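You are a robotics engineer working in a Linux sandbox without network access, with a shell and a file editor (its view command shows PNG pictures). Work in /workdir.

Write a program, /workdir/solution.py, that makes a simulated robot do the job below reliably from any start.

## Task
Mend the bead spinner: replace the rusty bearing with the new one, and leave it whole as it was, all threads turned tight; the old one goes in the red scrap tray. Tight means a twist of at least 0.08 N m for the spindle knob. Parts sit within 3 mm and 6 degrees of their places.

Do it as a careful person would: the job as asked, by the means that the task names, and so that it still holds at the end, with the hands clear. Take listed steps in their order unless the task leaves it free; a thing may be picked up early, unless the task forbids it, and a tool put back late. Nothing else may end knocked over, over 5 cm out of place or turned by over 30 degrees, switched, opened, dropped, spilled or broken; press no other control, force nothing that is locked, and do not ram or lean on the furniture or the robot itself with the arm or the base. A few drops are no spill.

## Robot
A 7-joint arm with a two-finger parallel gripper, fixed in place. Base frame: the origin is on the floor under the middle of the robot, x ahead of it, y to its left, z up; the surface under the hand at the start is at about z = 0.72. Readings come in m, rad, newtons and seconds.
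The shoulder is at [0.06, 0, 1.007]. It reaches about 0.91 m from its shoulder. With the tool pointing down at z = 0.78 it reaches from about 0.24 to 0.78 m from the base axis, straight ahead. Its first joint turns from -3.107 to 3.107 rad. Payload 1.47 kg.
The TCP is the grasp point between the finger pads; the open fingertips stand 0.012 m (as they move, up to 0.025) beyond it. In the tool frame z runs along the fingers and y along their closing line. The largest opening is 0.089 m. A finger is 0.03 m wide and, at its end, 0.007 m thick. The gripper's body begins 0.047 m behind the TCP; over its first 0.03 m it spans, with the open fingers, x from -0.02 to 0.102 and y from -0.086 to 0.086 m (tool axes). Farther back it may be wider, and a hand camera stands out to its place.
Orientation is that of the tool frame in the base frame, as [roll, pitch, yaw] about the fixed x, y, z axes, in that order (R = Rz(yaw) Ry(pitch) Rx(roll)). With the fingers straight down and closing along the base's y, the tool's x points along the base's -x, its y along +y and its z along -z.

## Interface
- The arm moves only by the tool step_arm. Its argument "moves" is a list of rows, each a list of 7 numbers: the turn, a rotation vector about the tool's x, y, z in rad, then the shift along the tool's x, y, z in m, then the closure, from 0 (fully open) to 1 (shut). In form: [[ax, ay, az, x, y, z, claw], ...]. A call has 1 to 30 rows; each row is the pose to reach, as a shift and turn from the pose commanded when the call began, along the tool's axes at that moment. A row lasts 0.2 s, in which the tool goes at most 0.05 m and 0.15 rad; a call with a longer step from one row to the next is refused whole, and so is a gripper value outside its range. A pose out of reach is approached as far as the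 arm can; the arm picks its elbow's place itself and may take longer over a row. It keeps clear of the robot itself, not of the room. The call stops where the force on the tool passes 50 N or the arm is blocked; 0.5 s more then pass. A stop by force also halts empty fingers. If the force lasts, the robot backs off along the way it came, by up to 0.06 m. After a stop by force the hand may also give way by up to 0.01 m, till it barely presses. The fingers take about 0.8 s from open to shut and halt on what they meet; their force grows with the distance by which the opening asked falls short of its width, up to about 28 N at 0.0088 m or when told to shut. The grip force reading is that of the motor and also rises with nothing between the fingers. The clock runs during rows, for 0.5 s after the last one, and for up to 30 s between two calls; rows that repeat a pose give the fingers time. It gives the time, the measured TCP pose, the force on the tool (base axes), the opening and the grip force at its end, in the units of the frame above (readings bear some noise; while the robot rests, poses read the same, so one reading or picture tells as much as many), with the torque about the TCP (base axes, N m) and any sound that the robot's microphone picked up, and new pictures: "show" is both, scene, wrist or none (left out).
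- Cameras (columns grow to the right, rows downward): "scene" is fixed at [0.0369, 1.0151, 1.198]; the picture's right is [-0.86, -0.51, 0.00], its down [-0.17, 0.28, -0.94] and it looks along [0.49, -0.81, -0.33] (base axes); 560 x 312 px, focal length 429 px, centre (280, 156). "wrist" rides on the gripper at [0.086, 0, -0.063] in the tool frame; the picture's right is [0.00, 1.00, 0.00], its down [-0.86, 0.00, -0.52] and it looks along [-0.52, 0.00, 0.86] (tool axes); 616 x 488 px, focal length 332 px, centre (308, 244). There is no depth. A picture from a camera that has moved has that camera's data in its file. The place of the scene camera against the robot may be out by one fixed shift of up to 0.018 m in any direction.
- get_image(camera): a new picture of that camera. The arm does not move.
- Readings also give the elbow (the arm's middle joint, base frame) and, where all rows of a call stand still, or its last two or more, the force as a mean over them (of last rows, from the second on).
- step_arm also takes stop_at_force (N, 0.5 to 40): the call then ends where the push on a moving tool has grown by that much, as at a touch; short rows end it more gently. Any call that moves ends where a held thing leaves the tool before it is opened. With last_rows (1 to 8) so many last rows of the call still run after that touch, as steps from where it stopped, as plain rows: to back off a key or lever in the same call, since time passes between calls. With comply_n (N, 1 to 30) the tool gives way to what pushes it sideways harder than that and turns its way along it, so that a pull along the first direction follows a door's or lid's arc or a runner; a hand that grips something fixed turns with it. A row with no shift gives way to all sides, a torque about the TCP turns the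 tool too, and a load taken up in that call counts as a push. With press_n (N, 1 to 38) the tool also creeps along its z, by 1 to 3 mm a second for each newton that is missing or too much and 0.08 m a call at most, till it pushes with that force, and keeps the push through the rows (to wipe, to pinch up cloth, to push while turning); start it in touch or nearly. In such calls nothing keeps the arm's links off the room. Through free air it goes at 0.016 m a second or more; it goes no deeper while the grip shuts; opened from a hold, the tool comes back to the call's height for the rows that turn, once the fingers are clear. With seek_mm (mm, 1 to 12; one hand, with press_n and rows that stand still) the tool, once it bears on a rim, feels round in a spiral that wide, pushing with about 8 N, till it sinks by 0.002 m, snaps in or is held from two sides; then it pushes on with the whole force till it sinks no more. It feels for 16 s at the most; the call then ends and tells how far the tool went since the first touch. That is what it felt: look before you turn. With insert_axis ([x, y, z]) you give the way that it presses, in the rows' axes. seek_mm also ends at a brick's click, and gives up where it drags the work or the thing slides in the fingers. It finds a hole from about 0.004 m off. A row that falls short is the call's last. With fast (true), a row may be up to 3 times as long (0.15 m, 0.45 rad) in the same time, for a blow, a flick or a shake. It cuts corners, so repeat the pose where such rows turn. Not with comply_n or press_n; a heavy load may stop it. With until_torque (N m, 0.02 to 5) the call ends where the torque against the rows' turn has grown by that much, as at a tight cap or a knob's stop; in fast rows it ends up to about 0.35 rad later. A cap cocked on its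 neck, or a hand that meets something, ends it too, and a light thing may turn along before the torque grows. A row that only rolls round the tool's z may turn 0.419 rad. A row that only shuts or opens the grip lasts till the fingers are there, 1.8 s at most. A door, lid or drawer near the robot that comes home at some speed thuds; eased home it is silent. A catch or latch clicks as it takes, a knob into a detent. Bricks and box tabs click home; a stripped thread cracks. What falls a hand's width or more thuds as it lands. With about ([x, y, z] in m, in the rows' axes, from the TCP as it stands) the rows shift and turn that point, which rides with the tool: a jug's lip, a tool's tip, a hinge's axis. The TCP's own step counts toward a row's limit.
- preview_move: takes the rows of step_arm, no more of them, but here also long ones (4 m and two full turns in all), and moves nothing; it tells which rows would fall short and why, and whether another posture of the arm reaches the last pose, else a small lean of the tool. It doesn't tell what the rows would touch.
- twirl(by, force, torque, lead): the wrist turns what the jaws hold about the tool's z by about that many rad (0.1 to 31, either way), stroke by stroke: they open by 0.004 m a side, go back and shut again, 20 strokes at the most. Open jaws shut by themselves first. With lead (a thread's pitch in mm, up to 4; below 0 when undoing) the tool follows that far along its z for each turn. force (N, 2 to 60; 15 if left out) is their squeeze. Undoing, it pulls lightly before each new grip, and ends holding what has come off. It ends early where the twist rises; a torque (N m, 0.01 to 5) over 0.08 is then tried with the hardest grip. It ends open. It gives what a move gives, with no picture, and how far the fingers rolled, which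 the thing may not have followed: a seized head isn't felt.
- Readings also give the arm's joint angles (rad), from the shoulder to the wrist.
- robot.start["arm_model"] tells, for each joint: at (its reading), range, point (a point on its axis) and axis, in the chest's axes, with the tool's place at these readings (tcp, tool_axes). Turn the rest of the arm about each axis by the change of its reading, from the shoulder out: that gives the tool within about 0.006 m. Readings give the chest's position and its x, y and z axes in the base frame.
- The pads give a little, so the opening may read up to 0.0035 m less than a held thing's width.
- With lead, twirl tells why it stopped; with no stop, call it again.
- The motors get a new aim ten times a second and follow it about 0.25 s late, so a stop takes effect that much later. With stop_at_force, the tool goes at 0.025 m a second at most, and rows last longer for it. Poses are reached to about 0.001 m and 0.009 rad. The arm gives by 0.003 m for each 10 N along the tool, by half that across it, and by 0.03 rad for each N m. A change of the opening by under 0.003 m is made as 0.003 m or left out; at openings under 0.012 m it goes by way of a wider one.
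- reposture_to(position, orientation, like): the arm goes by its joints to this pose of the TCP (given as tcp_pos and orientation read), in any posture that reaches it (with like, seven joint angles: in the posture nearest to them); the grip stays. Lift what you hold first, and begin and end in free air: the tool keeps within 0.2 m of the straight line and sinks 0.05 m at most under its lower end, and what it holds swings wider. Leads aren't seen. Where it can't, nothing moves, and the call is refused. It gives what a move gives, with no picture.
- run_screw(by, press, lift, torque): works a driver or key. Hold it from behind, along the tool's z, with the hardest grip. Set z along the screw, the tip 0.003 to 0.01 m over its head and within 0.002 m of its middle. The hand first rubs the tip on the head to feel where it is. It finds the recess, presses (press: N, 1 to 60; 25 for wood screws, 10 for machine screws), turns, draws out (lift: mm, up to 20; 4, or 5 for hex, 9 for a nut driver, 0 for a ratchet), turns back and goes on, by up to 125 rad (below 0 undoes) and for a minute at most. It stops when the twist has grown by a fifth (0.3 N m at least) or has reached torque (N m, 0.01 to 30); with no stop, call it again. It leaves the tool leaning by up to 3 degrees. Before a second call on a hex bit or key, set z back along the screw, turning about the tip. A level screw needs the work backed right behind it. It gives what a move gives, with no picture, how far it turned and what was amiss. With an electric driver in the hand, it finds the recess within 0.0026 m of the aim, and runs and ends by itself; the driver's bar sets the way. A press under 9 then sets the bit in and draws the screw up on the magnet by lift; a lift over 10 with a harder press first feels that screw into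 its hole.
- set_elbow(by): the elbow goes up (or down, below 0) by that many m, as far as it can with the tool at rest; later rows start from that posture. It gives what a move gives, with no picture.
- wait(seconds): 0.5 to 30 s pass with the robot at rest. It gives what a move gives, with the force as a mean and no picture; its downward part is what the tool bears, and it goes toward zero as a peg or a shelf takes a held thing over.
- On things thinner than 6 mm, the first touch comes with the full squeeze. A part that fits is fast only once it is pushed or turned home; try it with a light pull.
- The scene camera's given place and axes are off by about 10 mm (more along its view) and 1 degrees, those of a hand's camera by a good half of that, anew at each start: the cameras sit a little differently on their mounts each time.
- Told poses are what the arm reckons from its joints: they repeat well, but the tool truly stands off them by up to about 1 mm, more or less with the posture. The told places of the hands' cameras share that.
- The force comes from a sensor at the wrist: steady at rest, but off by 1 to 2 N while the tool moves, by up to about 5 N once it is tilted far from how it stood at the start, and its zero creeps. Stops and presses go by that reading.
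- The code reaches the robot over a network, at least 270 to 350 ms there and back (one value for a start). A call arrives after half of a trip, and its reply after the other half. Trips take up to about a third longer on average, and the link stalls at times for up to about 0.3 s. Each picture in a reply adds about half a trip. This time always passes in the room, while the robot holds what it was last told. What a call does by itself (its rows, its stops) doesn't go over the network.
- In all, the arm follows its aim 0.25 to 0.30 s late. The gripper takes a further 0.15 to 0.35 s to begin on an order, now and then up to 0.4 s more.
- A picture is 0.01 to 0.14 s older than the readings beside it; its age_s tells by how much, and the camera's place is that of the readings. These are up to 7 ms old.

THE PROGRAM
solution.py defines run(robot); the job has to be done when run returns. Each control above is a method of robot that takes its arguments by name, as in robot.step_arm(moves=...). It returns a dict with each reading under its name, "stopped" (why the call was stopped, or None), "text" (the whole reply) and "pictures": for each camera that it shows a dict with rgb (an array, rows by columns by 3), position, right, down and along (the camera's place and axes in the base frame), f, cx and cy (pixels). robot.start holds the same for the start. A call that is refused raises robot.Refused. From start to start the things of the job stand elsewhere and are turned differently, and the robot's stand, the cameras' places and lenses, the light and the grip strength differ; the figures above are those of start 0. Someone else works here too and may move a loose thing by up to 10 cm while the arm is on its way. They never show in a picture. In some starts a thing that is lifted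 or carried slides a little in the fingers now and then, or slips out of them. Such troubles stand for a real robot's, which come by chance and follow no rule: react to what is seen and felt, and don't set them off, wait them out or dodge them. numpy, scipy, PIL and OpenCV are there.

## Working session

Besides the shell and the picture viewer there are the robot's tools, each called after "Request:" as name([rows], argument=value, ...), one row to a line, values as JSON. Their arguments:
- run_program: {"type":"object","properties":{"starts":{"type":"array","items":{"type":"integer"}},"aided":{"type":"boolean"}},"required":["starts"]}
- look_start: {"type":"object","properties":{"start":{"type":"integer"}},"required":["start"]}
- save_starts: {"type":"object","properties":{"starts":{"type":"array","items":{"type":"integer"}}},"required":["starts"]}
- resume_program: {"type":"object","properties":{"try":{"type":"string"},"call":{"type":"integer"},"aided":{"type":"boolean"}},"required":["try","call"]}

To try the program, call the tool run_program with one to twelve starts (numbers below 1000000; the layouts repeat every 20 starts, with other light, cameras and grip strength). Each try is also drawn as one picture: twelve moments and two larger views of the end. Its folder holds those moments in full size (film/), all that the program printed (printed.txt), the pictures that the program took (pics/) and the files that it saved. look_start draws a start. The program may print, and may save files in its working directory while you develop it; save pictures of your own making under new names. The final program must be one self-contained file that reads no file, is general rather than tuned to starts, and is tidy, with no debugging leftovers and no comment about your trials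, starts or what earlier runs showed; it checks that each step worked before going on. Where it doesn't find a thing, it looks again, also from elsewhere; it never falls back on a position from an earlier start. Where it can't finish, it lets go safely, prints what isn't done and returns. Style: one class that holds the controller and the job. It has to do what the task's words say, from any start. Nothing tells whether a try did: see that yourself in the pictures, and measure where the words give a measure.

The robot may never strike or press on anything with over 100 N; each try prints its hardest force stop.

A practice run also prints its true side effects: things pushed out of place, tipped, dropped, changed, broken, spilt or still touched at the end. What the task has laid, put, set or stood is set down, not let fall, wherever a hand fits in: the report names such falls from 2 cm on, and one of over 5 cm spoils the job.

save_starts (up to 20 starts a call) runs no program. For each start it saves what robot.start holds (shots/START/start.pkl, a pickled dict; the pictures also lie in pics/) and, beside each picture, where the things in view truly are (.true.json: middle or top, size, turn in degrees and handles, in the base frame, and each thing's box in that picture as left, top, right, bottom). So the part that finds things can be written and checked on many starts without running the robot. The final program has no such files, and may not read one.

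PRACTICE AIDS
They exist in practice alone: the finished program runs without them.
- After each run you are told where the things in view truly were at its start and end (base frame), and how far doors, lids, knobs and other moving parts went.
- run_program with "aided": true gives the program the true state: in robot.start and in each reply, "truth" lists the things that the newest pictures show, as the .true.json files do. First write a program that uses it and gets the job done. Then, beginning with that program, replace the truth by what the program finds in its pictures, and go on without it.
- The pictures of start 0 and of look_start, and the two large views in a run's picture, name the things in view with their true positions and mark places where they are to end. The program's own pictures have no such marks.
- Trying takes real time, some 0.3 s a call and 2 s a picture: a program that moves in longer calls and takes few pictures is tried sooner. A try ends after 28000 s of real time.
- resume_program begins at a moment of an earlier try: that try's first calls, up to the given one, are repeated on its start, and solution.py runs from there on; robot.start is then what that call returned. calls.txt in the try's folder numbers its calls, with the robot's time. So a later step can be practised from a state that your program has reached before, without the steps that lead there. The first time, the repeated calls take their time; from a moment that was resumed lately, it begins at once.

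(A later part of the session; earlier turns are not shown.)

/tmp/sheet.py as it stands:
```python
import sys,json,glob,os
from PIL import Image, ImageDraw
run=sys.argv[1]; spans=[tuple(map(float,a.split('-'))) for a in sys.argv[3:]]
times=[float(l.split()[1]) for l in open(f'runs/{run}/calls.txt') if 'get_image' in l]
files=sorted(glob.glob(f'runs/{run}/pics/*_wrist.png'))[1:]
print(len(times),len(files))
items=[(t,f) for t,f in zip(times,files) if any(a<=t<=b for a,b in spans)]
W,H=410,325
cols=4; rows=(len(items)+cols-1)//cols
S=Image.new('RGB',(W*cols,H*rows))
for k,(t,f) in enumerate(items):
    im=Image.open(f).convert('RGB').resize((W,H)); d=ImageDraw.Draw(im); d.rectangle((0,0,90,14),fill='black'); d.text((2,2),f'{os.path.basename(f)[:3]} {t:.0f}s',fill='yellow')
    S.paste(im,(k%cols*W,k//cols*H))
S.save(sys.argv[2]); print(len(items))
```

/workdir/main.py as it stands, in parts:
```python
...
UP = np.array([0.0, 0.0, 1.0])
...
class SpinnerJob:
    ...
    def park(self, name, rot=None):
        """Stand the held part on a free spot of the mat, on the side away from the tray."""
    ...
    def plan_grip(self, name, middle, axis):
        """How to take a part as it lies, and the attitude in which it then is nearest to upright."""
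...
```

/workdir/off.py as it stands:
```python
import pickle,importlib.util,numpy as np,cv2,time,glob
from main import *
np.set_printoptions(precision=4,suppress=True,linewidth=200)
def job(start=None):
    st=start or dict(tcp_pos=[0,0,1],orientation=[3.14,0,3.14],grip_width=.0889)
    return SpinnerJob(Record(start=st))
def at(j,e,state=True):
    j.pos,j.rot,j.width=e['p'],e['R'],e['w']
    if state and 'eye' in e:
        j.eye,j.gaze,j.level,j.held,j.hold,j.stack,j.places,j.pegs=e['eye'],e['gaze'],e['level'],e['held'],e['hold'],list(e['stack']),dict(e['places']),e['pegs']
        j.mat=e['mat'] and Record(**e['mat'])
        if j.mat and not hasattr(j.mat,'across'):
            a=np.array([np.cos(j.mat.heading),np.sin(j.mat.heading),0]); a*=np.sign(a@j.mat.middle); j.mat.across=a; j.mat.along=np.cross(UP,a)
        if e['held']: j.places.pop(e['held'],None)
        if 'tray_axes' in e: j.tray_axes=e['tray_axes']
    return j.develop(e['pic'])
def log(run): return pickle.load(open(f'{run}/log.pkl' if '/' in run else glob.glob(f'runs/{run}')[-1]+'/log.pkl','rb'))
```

```bash
cd /workdir; cmp main.py solution.py && echo same; cat audit.py; for s in 82 86 87 89; do echo == $s; awk '{t=$4; sub("step_arm","s",t); sub("get_image","I",t); sub("reposture_to","R",t); sub("twirl","T",t); printf "%s", t; if (t!="s") printf "(%d) ", $2} END {print ""}' runs/025_start$s/calls.txt; done
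```

```text
same
from off import *
import sys,re
for r in sorted(glob.glob('runs/%s_*'%sys.argv[1])):
    L=log(r); T=L[-1]['T']; F=open(r+'/full.txt').read()
    f0=[e['T']['foot'][0] for e in L if 'foot' in e['T']][0]
    nb=[e['T']['new bearing'] for e in L if 'slide_on bowl' in e['name']]
    ke=[e['T']['knob'][2]-e['T']['foot'][2] for e in L if 'start_thread' in e['name']]
    Fs=[np.linalg.norm(eval(m)) for m in re.findall(r' F (\[.*?\])',F)]
    moved=[re.sub(' +',' ',l)[:95] for l in F.split('\n') if '!! TRUE' in l or 'SOUND' in l]
    print(r[-3:],'foot %.0f'%(1000*np.linalg.norm(T['foot'][0]-f0)),'nb',nb and ((nb[-1][0]-T['foot'][0])*1000).round(),'knob short',ke and (T['knob'][2]-T['foot'][2]-ke[-1]+180)%360-180,'F%.0f'%max(Fs),'seek',F.count("seek_mm"),'conf',re.findall(r'confirm \D+ s(\d\.\d\d)',F), *(['\n     '+m for m in moved] if len(sys.argv)>2 else []))
== 82
I(0) R(2) sI(4) sI(8) sI(12) sI(14) sI(18) sI(21) sI(24) ssssssR(40) sI(43) R(44) sI(46) R(47) sI(49) ssI(55) ssssT(138) sssssI(145) ssssT(218) sssssI(226) ssssT(255) ssssssssssI(278) ssssssssssssssI(310) ssssssssssssssI(345) sssssssI(366) sssssssssI(385) ssI(390) sssI(397) ssssssssI(415) sssssI(429) ssI(434) ssssssssI(451) sssssI(465) ssI(470) ssssssssI(487) ssssssI(500) ssI(506) ssssssssI(523) ssssssssssssssI(551) ssssT(621) ssssI(629) ssssT(695) sssI(700) sssssssssssssss
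== 86
I(0) R(2) sI(4) sI(8) sI(12) sI(15) sI(19) sI(22) sI(25) ssssssR(41) sI(44) R(45) sI(47) R(49) sI(51) ssI(56) ssssT(138) ssssI(144) ssssT(224) ssssI(231) ssssT(256) sssssssssssI(280) ssssssssssssssI(313) ssssssssssssssI(347) sssssssI(369) sssssssssI(387) ssI(392) sssI(399) ssssssssI(416) sssssI(432) ssI(437) ssssssssI(453) sssssI(468) ssI(473) sssssssI(487) sssR(495) sI(498) sI(501) sI(504) sI(508) sI(511) sI(514) sI(518) sI(521) sI(524) ssssssssssssssssR(578) sI(580) sI(584) sI(587) sI(590) sI(593) sI(597) sI(601) sI(605) sI(608) ssssssssssssssssR(663) sI(665) sI(668) sI(671) sI(674) sI(678) sI(681) sI(685) sI(689) sI(692) ssssssssssssssssR(746) sI(748) sI(751) sI(754) sI(758) sI(761) sI(764) sI(769) sI(772) sI(775) ssssssssssssssssR(828) sI(830) sI(834) sI(837) sI(840) sI(843) sI(847) sI(850) sI(854) sI(857) ssssssssssssssssR(908) sI(910) sI(913) sI(916) sI(920) sI(923) sI(926) sI(929) sI(932) sI(936) ssI(942) ssssssssI(959) sssssssI(974) ssI(979) ssssssssI(997) ssssssssssssI(1021) ssssT(1091) ssssI(1098) ssssT(1164) ssssI(1171) sssssssssssss
== 87
I(0) R(2) sI(4) R(6) sI(8) sI(12) sI(16) sI(19) sI(23) sI(26) sI(29) ssssssR(46) sI(48) R(49) sI(51) R(52) sI(54) ssI(60) ssssT(139) sssssI(148) ssssT(218) sssssI(226) ssssT(281) sssssssssssI(306) ssssssssssssssI(339) ssssssssssssssI(374) sssssssI(396) ssssssssI(412) ssI(418) sssI(425) sssssssssR(446) sI(448) sI(452) sI(455) sI(457) sI(460) sI(464) sI(469) sI(472) sI(475) ssI(481) sssI(489) ssssssssI(508) ssssssI(526) ssI(531) ssssssssI(547) sssssI(561) ssI(567) ssssssssI(584) sssssssI(616) ssI(622) ssssssssI(640) ssssssssssssssI(669) ssssT(739) ssssI(747) ssssT(814) ssssI(821) ssssssssssss
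== 89
I(0) R(2) sI(4) sI(8) sI(12) sI(15) sI(19) sI(22) sI(25) ssssssR(41) sI(43) R(45) sI(47) R(48) sI(50) ssI(56) ssssT(136) sssssI(144) ssssT(215) sssssI(224) ssssT(266) sssssssssssI(291) ssssssssssssssI(324) ssssssssssssssI(359) sssssssI(381) ssssssssssI(400) sssI(407) sssI(414) ssssssssI(431) sssssI(447) ssI(452) ssssssssI(468) sssssssI(486) ssI(491) sssI(498) ssssssssI(515) sssssssI(530) ssI(535) ssssssssI(553) sssssssssssssI(579) ssssT(650) ssssI(659) ssssT(725) ssssI(733) ssssssssssss
```

View /workdir/runs/025_start86/film.png

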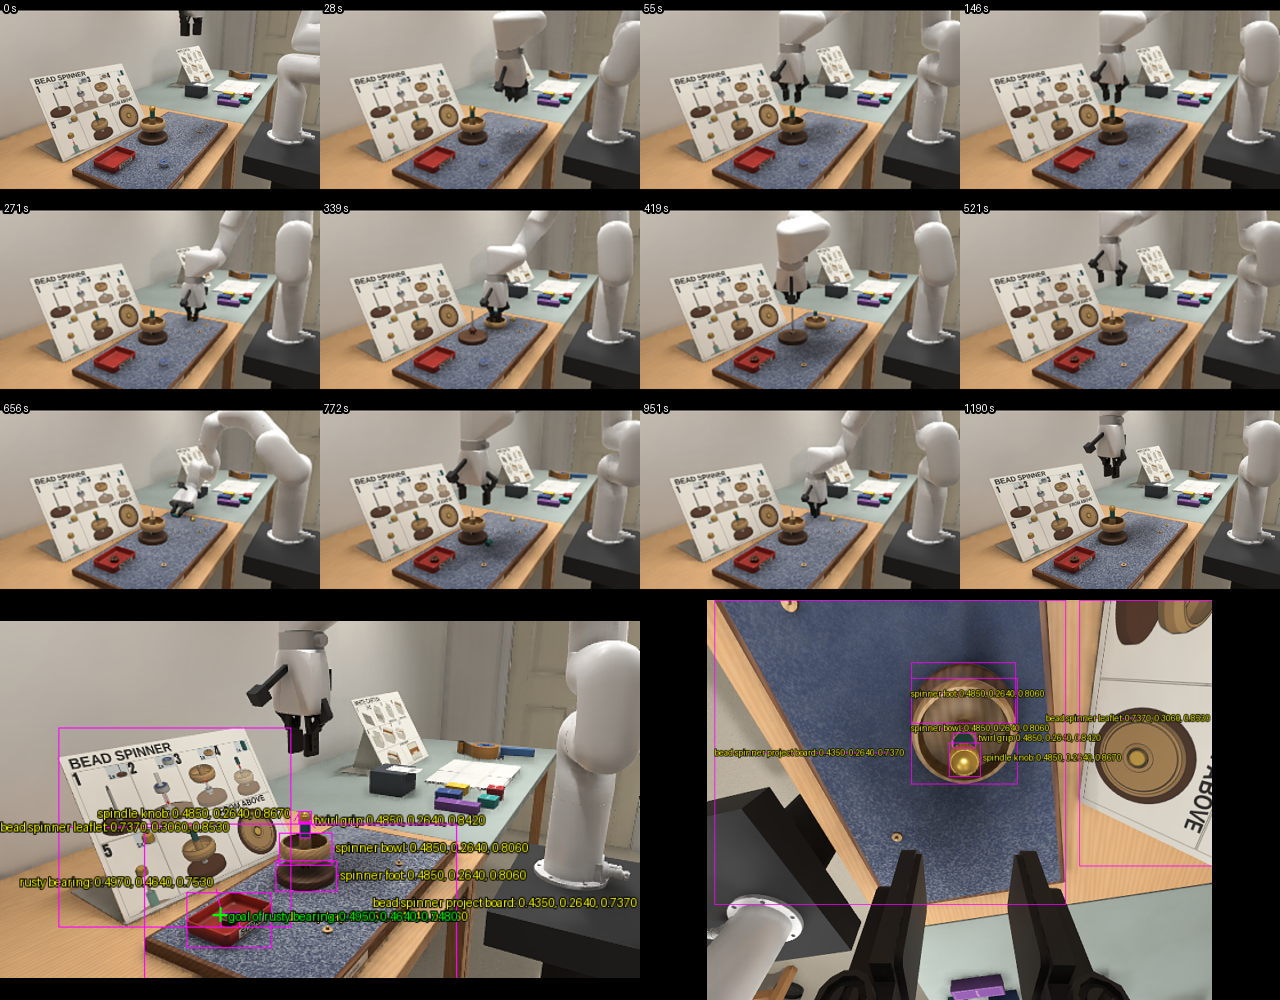

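```bash
cd /workdir
python3 /tmp/sheet.py 025_start86 /tmp/s86.png 473-474 487-488 498-499 518-519 580-581 601-602 665-666 685-686 748-749 769-770 830-831 850-851 910-911 929-930 942-943; python3 /tmp/sheet.py 025_start87 /tmp/s87.png 418-426 448-449 464-482 526-527 616-617;  python3 /tmp/sheet.py 025_start89 /tmp/s89.png 486-499
```

```text
90 90
15
46 46
10
35 35
3
```

View /tmp/s86.png

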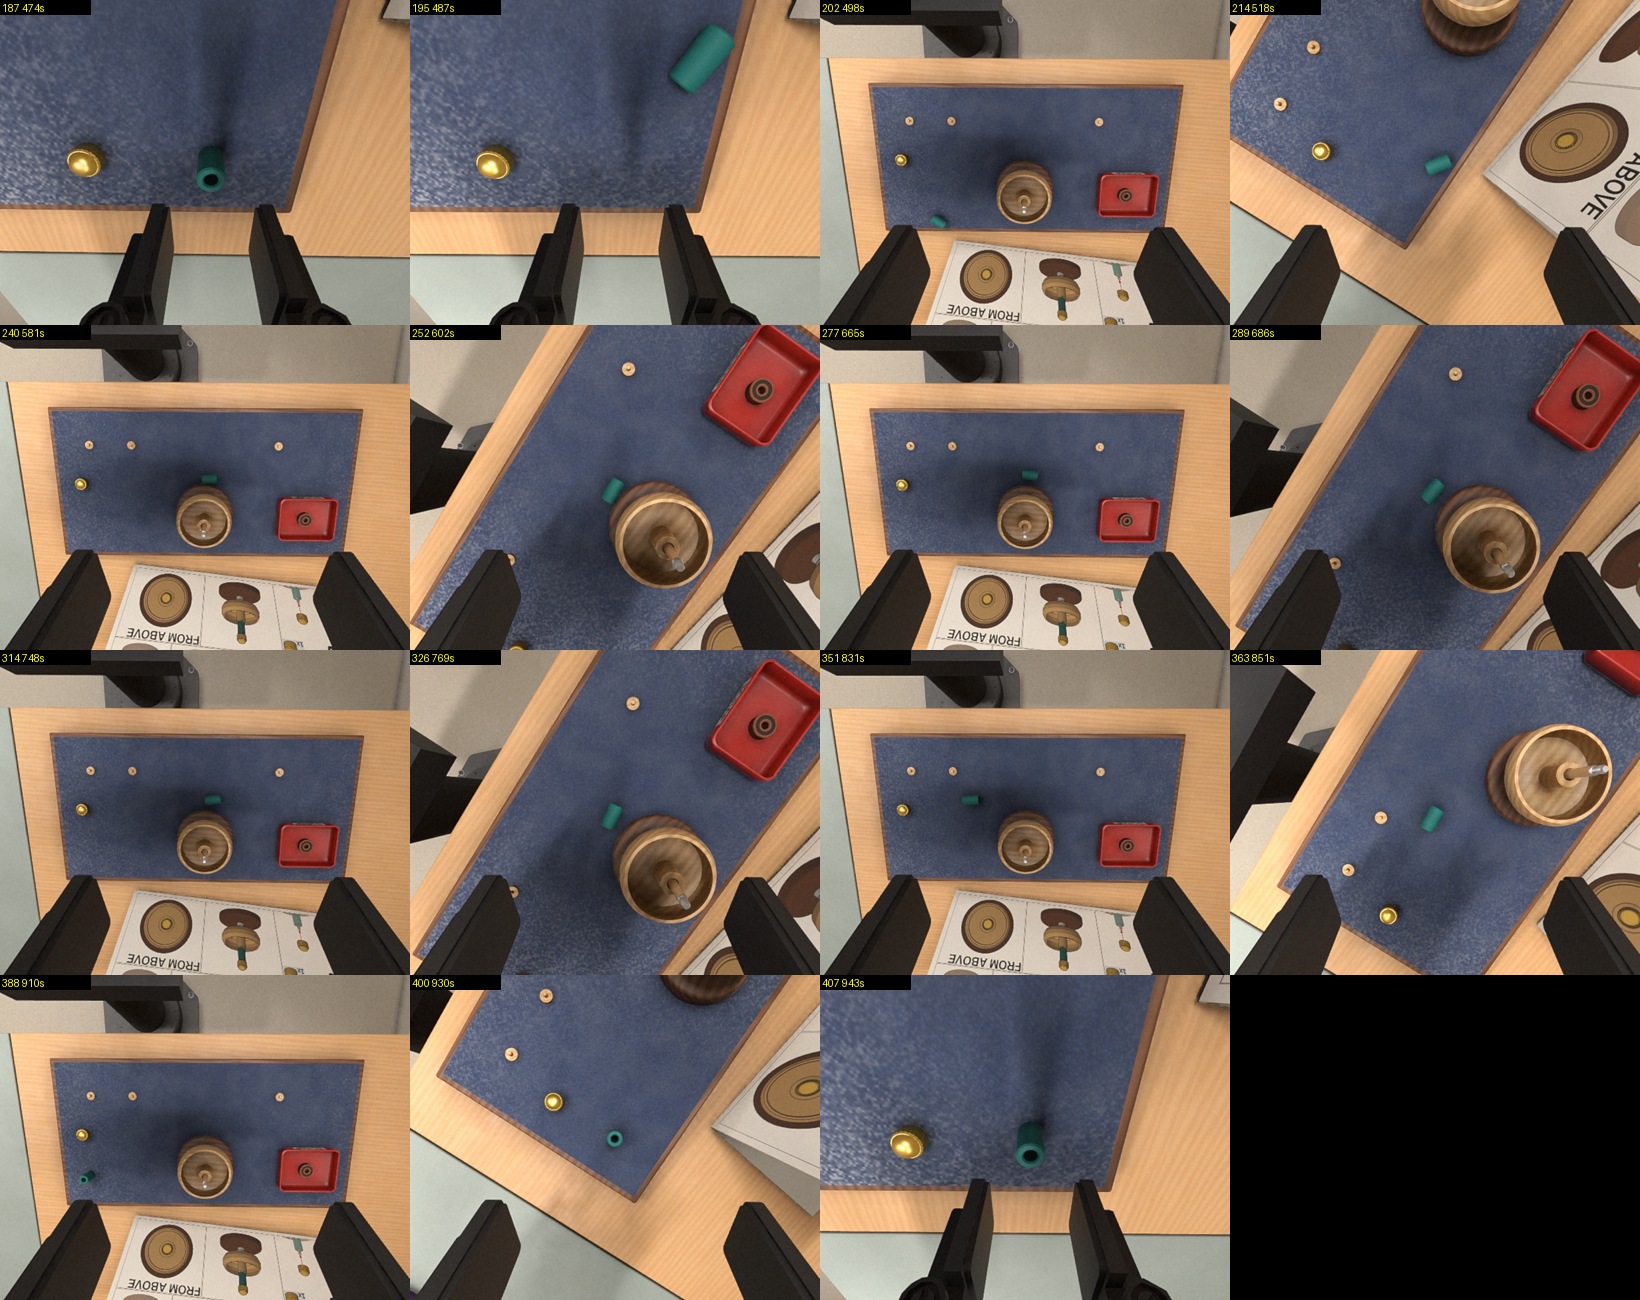

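```bash
cd /workdir; cat off.py; echo ------; cat t_plan.py; echo ------; cat x3.py; echo -----; cat x4.py; echo ----; sed -n 80,100p dbg.py; ls runs/025_start86/film; grep -l "TRUE sleeve" runs/*/full.txt; grep -h "TRUE sleeve" runs/020_start35/full.txt runs/023*/full.txt | cut -c1-200
```

```text
import pickle,importlib.util,numpy as np,cv2,time,glob
from main import *
np.set_printoptions(precision=4,suppress=True,linewidth=200)
def job(start=None):
    st=start or dict(tcp_pos=[0,0,1],orientation=[3.14,0,3.14],grip_width=.0889)
    return SpinnerJob(Record(start=st))
def at(j,e,state=True):
    j.pos,j.rot,j.width=e['p'],e['R'],e['w']
    if state and 'eye' in e:
        j.eye,j.gaze,j.level,j.held,j.hold,j.stack,j.places,j.pegs=e['eye'],e['gaze'],e['level'],e['held'],e['hold'],list(e['stack']),dict(e['places']),e['pegs']
        j.mat=e['mat'] and Record(**e['mat'])
        if j.mat and not hasattr(j.mat,'across'):
            a=np.array([np.cos(j.mat.heading),np.sin(j.mat.heading),0]); a*=np.sign(a@j.mat.middle); j.mat.across=a; j.mat.along=np.cross(UP,a)
        if e['held']: j.places.pop(e['held'],None)
        if 'tray_axes' in e: j.tray_axes=e['tray_axes']
    return j.develop(e['pic'])
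def log(run): return pickle.load(open(f'{run}/log.pkl' if '/' in run else glob.glob(f'runs/{run}')[-1]+'/log.pkl','rb'))
------
from drops import *
import sys
HALF = {'knob': .0085, 'sleeve': .015, 'bowl': .021, 'old bearing': .0055, 'new bearing': .0055}
# normal-path attitudes and detections on logged runs
for r in ('016_start0','016_start1','016_start7','016_start9','016_start10','016_start4'):
    out=[]
    for e in log(r):
        j=job(); v=at(j,e); w=e['name'].split('/')[-1].split(' ',1)
        if w[0] in ('draw_off','thread_on','pick_up','discard') and j.mat:
            n=w[1]
            if w[0]=='pick_up': rot,gap=j.best_attitude(n,j.places[n]); tgt=n
            elif w[0]=='discard': rot,gap=j.best_attitude(n,j.places['tray']+.004*UP,'tray'); tgt='tray'
            else: rot,gap=j.best_attitude(n,j.seat(n),'foot'); tgt='foot'
            p=j.detect(v,tgt,j.places[tgt],.01)
            s='%s %s y%.2f(%.2f) g%.0f %s'%(w[0][:4],n[:5],np.arctan2(rot[1,1],rot[0,1])-np.pi/2,np.arctan2(e['R'][1,1],e['R'][0,1])-np.pi/2,gap*1000,'MISS' if p is None else '%.1f'%(1000*np.linalg.norm((p-e['T'][tgt][0])[:2])))
            if w[0]=='discard' and not e['held']: s+=' in:%s'%[((q-e['T'][n][0])*1000).round() for q in j.spot(v,n,j.places['tray']+.004*UP,.03)]
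            if not out or out[-1][:18]!=s[:18] or 'in:' in s or 'MISS' in s: out.append(s)
    print(r,' | '.join(out))
------

class X(Dbg):
    """Lets parts fall at random moments of their first lift, to exercise the recovery."""
    def __init__(s, robot):
        super().__init__(robot)
        s.rng = np.random.default_rng(int(robot.start['pictures']['wrist']['rgb'].sum()))
        s.todo = PLAN(s.rng); s.left = None
    def clamp(s, name, *a, **k):
        r = super().clamp(name, *a, **k); s.left = None
        key = (name, 'S' if name in s.stack else 'M')
        if r and key in s.todo and 'screw_on knob' not in s.ctx and not k: s.left = (key, s.todo[key])
        return r
    def send(s, rows, **g):
        if s.held and s.left and len(rows) > 1:
            key, left = s.left
            path = [np.linalg.norm(r[3:]) for r in rows]
            if path[-1] > left:
                k = max(1, int(np.searchsorted(path, left)))
                super().send(rows[:k] + [rows[k - 1]], **g)
                name, s.held = s.held, None
                if key[1] == 'M' and name != 'bowl':
                    tilt = s.rng.uniform(-.5, .5); rot = s.rot @ Rotation.from_euler('y', abs(tilt) if THINGS[name].lean else tilt).as_matrix()
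                    s.move(s.pos + s.rot @ s.hold - rot @ s.hold + .01 * UP, rot)
                s.jaws(THINGS[name].width + .005); s.send([np.zeros(6)] * 2); s.held = name; s.left = None; del s.todo[key]
                s.p('X', 'DROP', key); s.jaws(0.)
                return
            s.left = (key, left - path[-1])
        super().send(rows, **g)
def PLAN(rng):
    todo = {('knob', 'SM'[rng.random() < .65]): None}
    other = [('sleeve', 'M'), ('bowl', 'M'), ('bowl', 'S'), ('new bearing', 'M'), ('new bearing', 'M'), ('old bearing', 'S'), ('old bearing', 'S')]
    todo[other[rng.integers(len(other))]] = None
    for k in todo: todo[k] = rng.uniform(.03, .14) if k[1] == 'M' else {'knob': rng.uniform(.015, .12), 'bowl': rng.uniform(.02, .11), 'old bearing': rng.uniform(.06, .2)}[k[0]]
    return todo
Job = X
-----

class X(Dbg):
    """Drops the knob into the bowl at several angles and fishes it out again."""
    def run(s):
        s.survey(); s.transfer('knob', s.park)
        rng = np.random.default_rng(int(s.robot.start['pictures']['wrist']['rgb'].sum()))
        for k in range(4):
            a = rng.uniform(0, 6.28); r = rng.uniform(.022, .03); h = rng.uniform(.085, .13)
            def put(name):
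                rot = s.attitude(WORK_YAW, rng.uniform(-.3, .3))
                s.travel(s.places['foot'] + [r * np.cos(a), r * np.sin(a), h + .03] - rot @ s.hold, rot)
                s.held = None; s.jaws(.03); s.send([np.zeros(6)] * 3); s.look(); T = s.T['knob']
                s.p('X', 'DROP', ((T[0] - s.places['foot']) * 1000).round(), T[1]); return True
            s.transfer('knob', put); s.release('knob')
            try: s.transfer('knob', s.park)
            finally: s.look(); s.p('X', 'after', *['%s %s t%s' % (n[:4], ((s.T[n][0] - s.places['foot']) * 1000).round().astype(int), s.T[n][1]) for n in ('knob', 'bowl')])
Job = X
----
    except Exception: print(traceback.format_exc()[-700:])
    finally:
        j.look(); j.p('X', 'END', *['%s%d' % (k[:6], j.count.get(k, 0)) for k in ('press', 'recover')])
        pickle.dump(j.log, open('log.pkl', 'wb'))
00_0s.png
01_28s.png
02_55s.png
03_146s.png
04_271s.png
05_339s.png
06_419s.png
07_521s.png
08_656s.png
09_772s.png
10_951s.png
11_1190s.png
runs/017_start11/full.txt
runs/017_start2/full.txt
runs/017_start4/full.txt
runs/017_start5/full.txt
runs/017_start6/full.txt
runs/017_start8/full.txt
runs/018_start13/full.txt
runs/018_start14/full.txt
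runs/018_start15/full.txt
runs/018_start17/full.txt
runs/018_start19/full.txt
runs/018_start4/full.txt
runs/018_start8/full.txt
runs/019_start21/full.txt
runs/020_start35/full.txt
runs/020_start36/full.txt
runs/021_start40/full.txt
runs/021_start42/full.txt
runs/021_start44/full.txt
runs/021_start48/full.txt
 661.9 #237   !! TRUE sleeve moved [0.514 0.023 0.759] -> [0.476 0.094 0.753] tilt 90 yaw -151.0
 750.9 #279     !! TRUE sleeve moved [0.513 0.022 0.76 ] -> [0.513 0.025 0.759] tilt 180 yaw 124.0
```

View /tmp/s87.png

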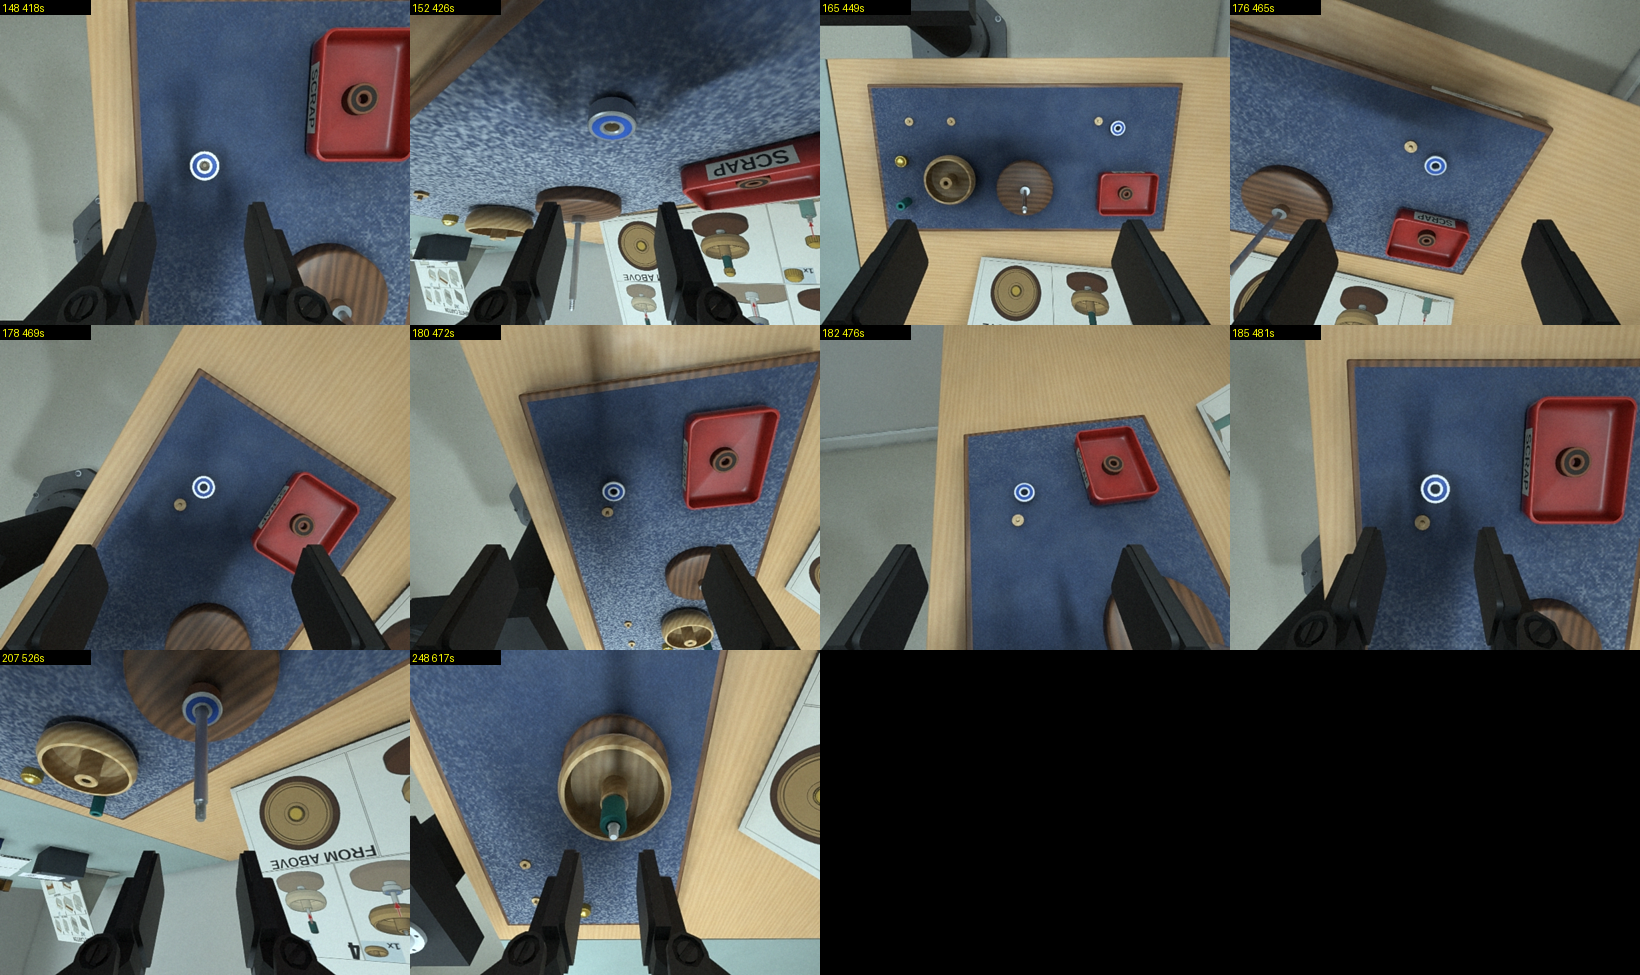

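```bash
cd /workdir; cat > t_right.py <<'E'
from off import *
import math
def world(foot):
    j=job(); j.level=.744; F=np.r_[foot,.744]
    j.mat=Record(middle=F+[-.05,0,0],sides=np.array([.26,.54]),across=np.array([1.,0,0]),along=np.array([0,1.,0]),heading=0)
    j.places={'foot':F,'tray':F+[.01,.2,0],'knob':F+[-.055,-.24,0]}
    j.tray_axes=np.eye(3); j.stack=['new bearing','bowl']
    j.pegs=[F+[-.13,-.14,.004],F+[-.13,-.22,.004],F+[-.13,.14,.004]]
    return j
def lean_of(rot): return math.atan2(-rot[2,0],-rot[2,2])
if __name__=='__main__':
    L=log('023_start66'); print(L[-1]['mat'], L[-1]['places'])
    for mid,ax in (((.545,.07),(.7,.7,0)),((.545,.07),(-.7,-.7,0)),((.415,.27),(0,1,0)),((.415,.27),(0,-1,0)),((.415,.17),(0,1,0)),((.415,.17),(0,-1,0))):
        j=world((.485,.264)); middle=np.r_[mid,.753]; ax=np.array(ax)/np.linalg.norm(ax)
        p=j.plan_grip('sleeve',middle,ax)
        j.held='sleeve'; j.hold=p.rot.T@(middle-p.pos)*[1,0,1]; h0=j.hold.copy(); j.hold-=p.ending.T@UP*.015
        got=[]; j.lower=lambda n,s,r:got.append(s) or True
        j.park('sleeve',p.ending)
        print(mid,ax,'gap %.4f lean %.2f yaw %.2f end %.2f'%(p.gap,lean_of(p.rot),math.atan2(p.rot[1,1],p.rot[0,1])-math.pi/2,lean_of(p.ending)),'hold',h0,'axis at end',p.ending@p.rot.T@ax,'spot',got[0])
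E
python3 t_right.py
```

```text
{'middle': array([0.4344, 0.2638, 0.744 ]), 'sides': array([0.283 , 0.5727]), 'heading': 0.002059136519237714, 'across': array([1.    , 0.0021, 0.    ]), 'along': array([-0.0021,  1.    ,  0.    ])} {'foot': array([0.4845, 0.264 , 0.744 ]), 'tray': array([0.4975, 0.4634, 0.744 ]), 'old bearing': array([0.4978, 0.4641, 0.748 ])}
(0.545, 0.07) [0.7071 0.7071 0.    ] gap 0.0040 lean 0.20 yaw -0.81 end -1.13 hold [0.0037 0.     0.0192] axis at end [0.9996 0.0063 0.0261] spot [0.515 0.039 0.744]
(0.545, 0.07) [-0.7071 -0.7071  0.    ] gap 0.0040 lean 0.14 yaw -0.77 end -1.13 hold [0.0006 0.     0.019 ] axis at end [-0.9999  0.0032  0.0104] spot [0.515 0.039 0.744]
(0.415, 0.27) [0. 1. 0.] gap 0.0040 lean 0.13 yaw -0.09 end -1.13 hold [-0.0004 -0.      0.019 ] axis at end [0.9959 0.0276 0.0861] spot [0.515 0.039 0.744]
(0.415, 0.27) [ 0. -1.  0.] gap 0.0040 lean 0.11 yaw 0.00 end -1.13 hold [-0.0023  0.      0.0189] axis at end [-1.      0.0015  0.0043] spot [0.515 0.039 0.744]
(0.415, 0.17) [0. 1. 0.] gap 0.0040 lean -0.26 yaw -1.63 end -1.13 hold [-0.0013 -0.      0.0205] axis at end [-0.0617  0.6457  0.7611] spot [0.515 0.039 0.744]
(0.415, 0.17) [ 0. -1.  0.] gap 0.0040 lean -0.76 yaw -1.57 end 0.56 hold [-0.0096  0.      0.0191] axis at end [ 0.0004 -0.2494  0.9684] spot [0.515 0.024 0.744]
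```

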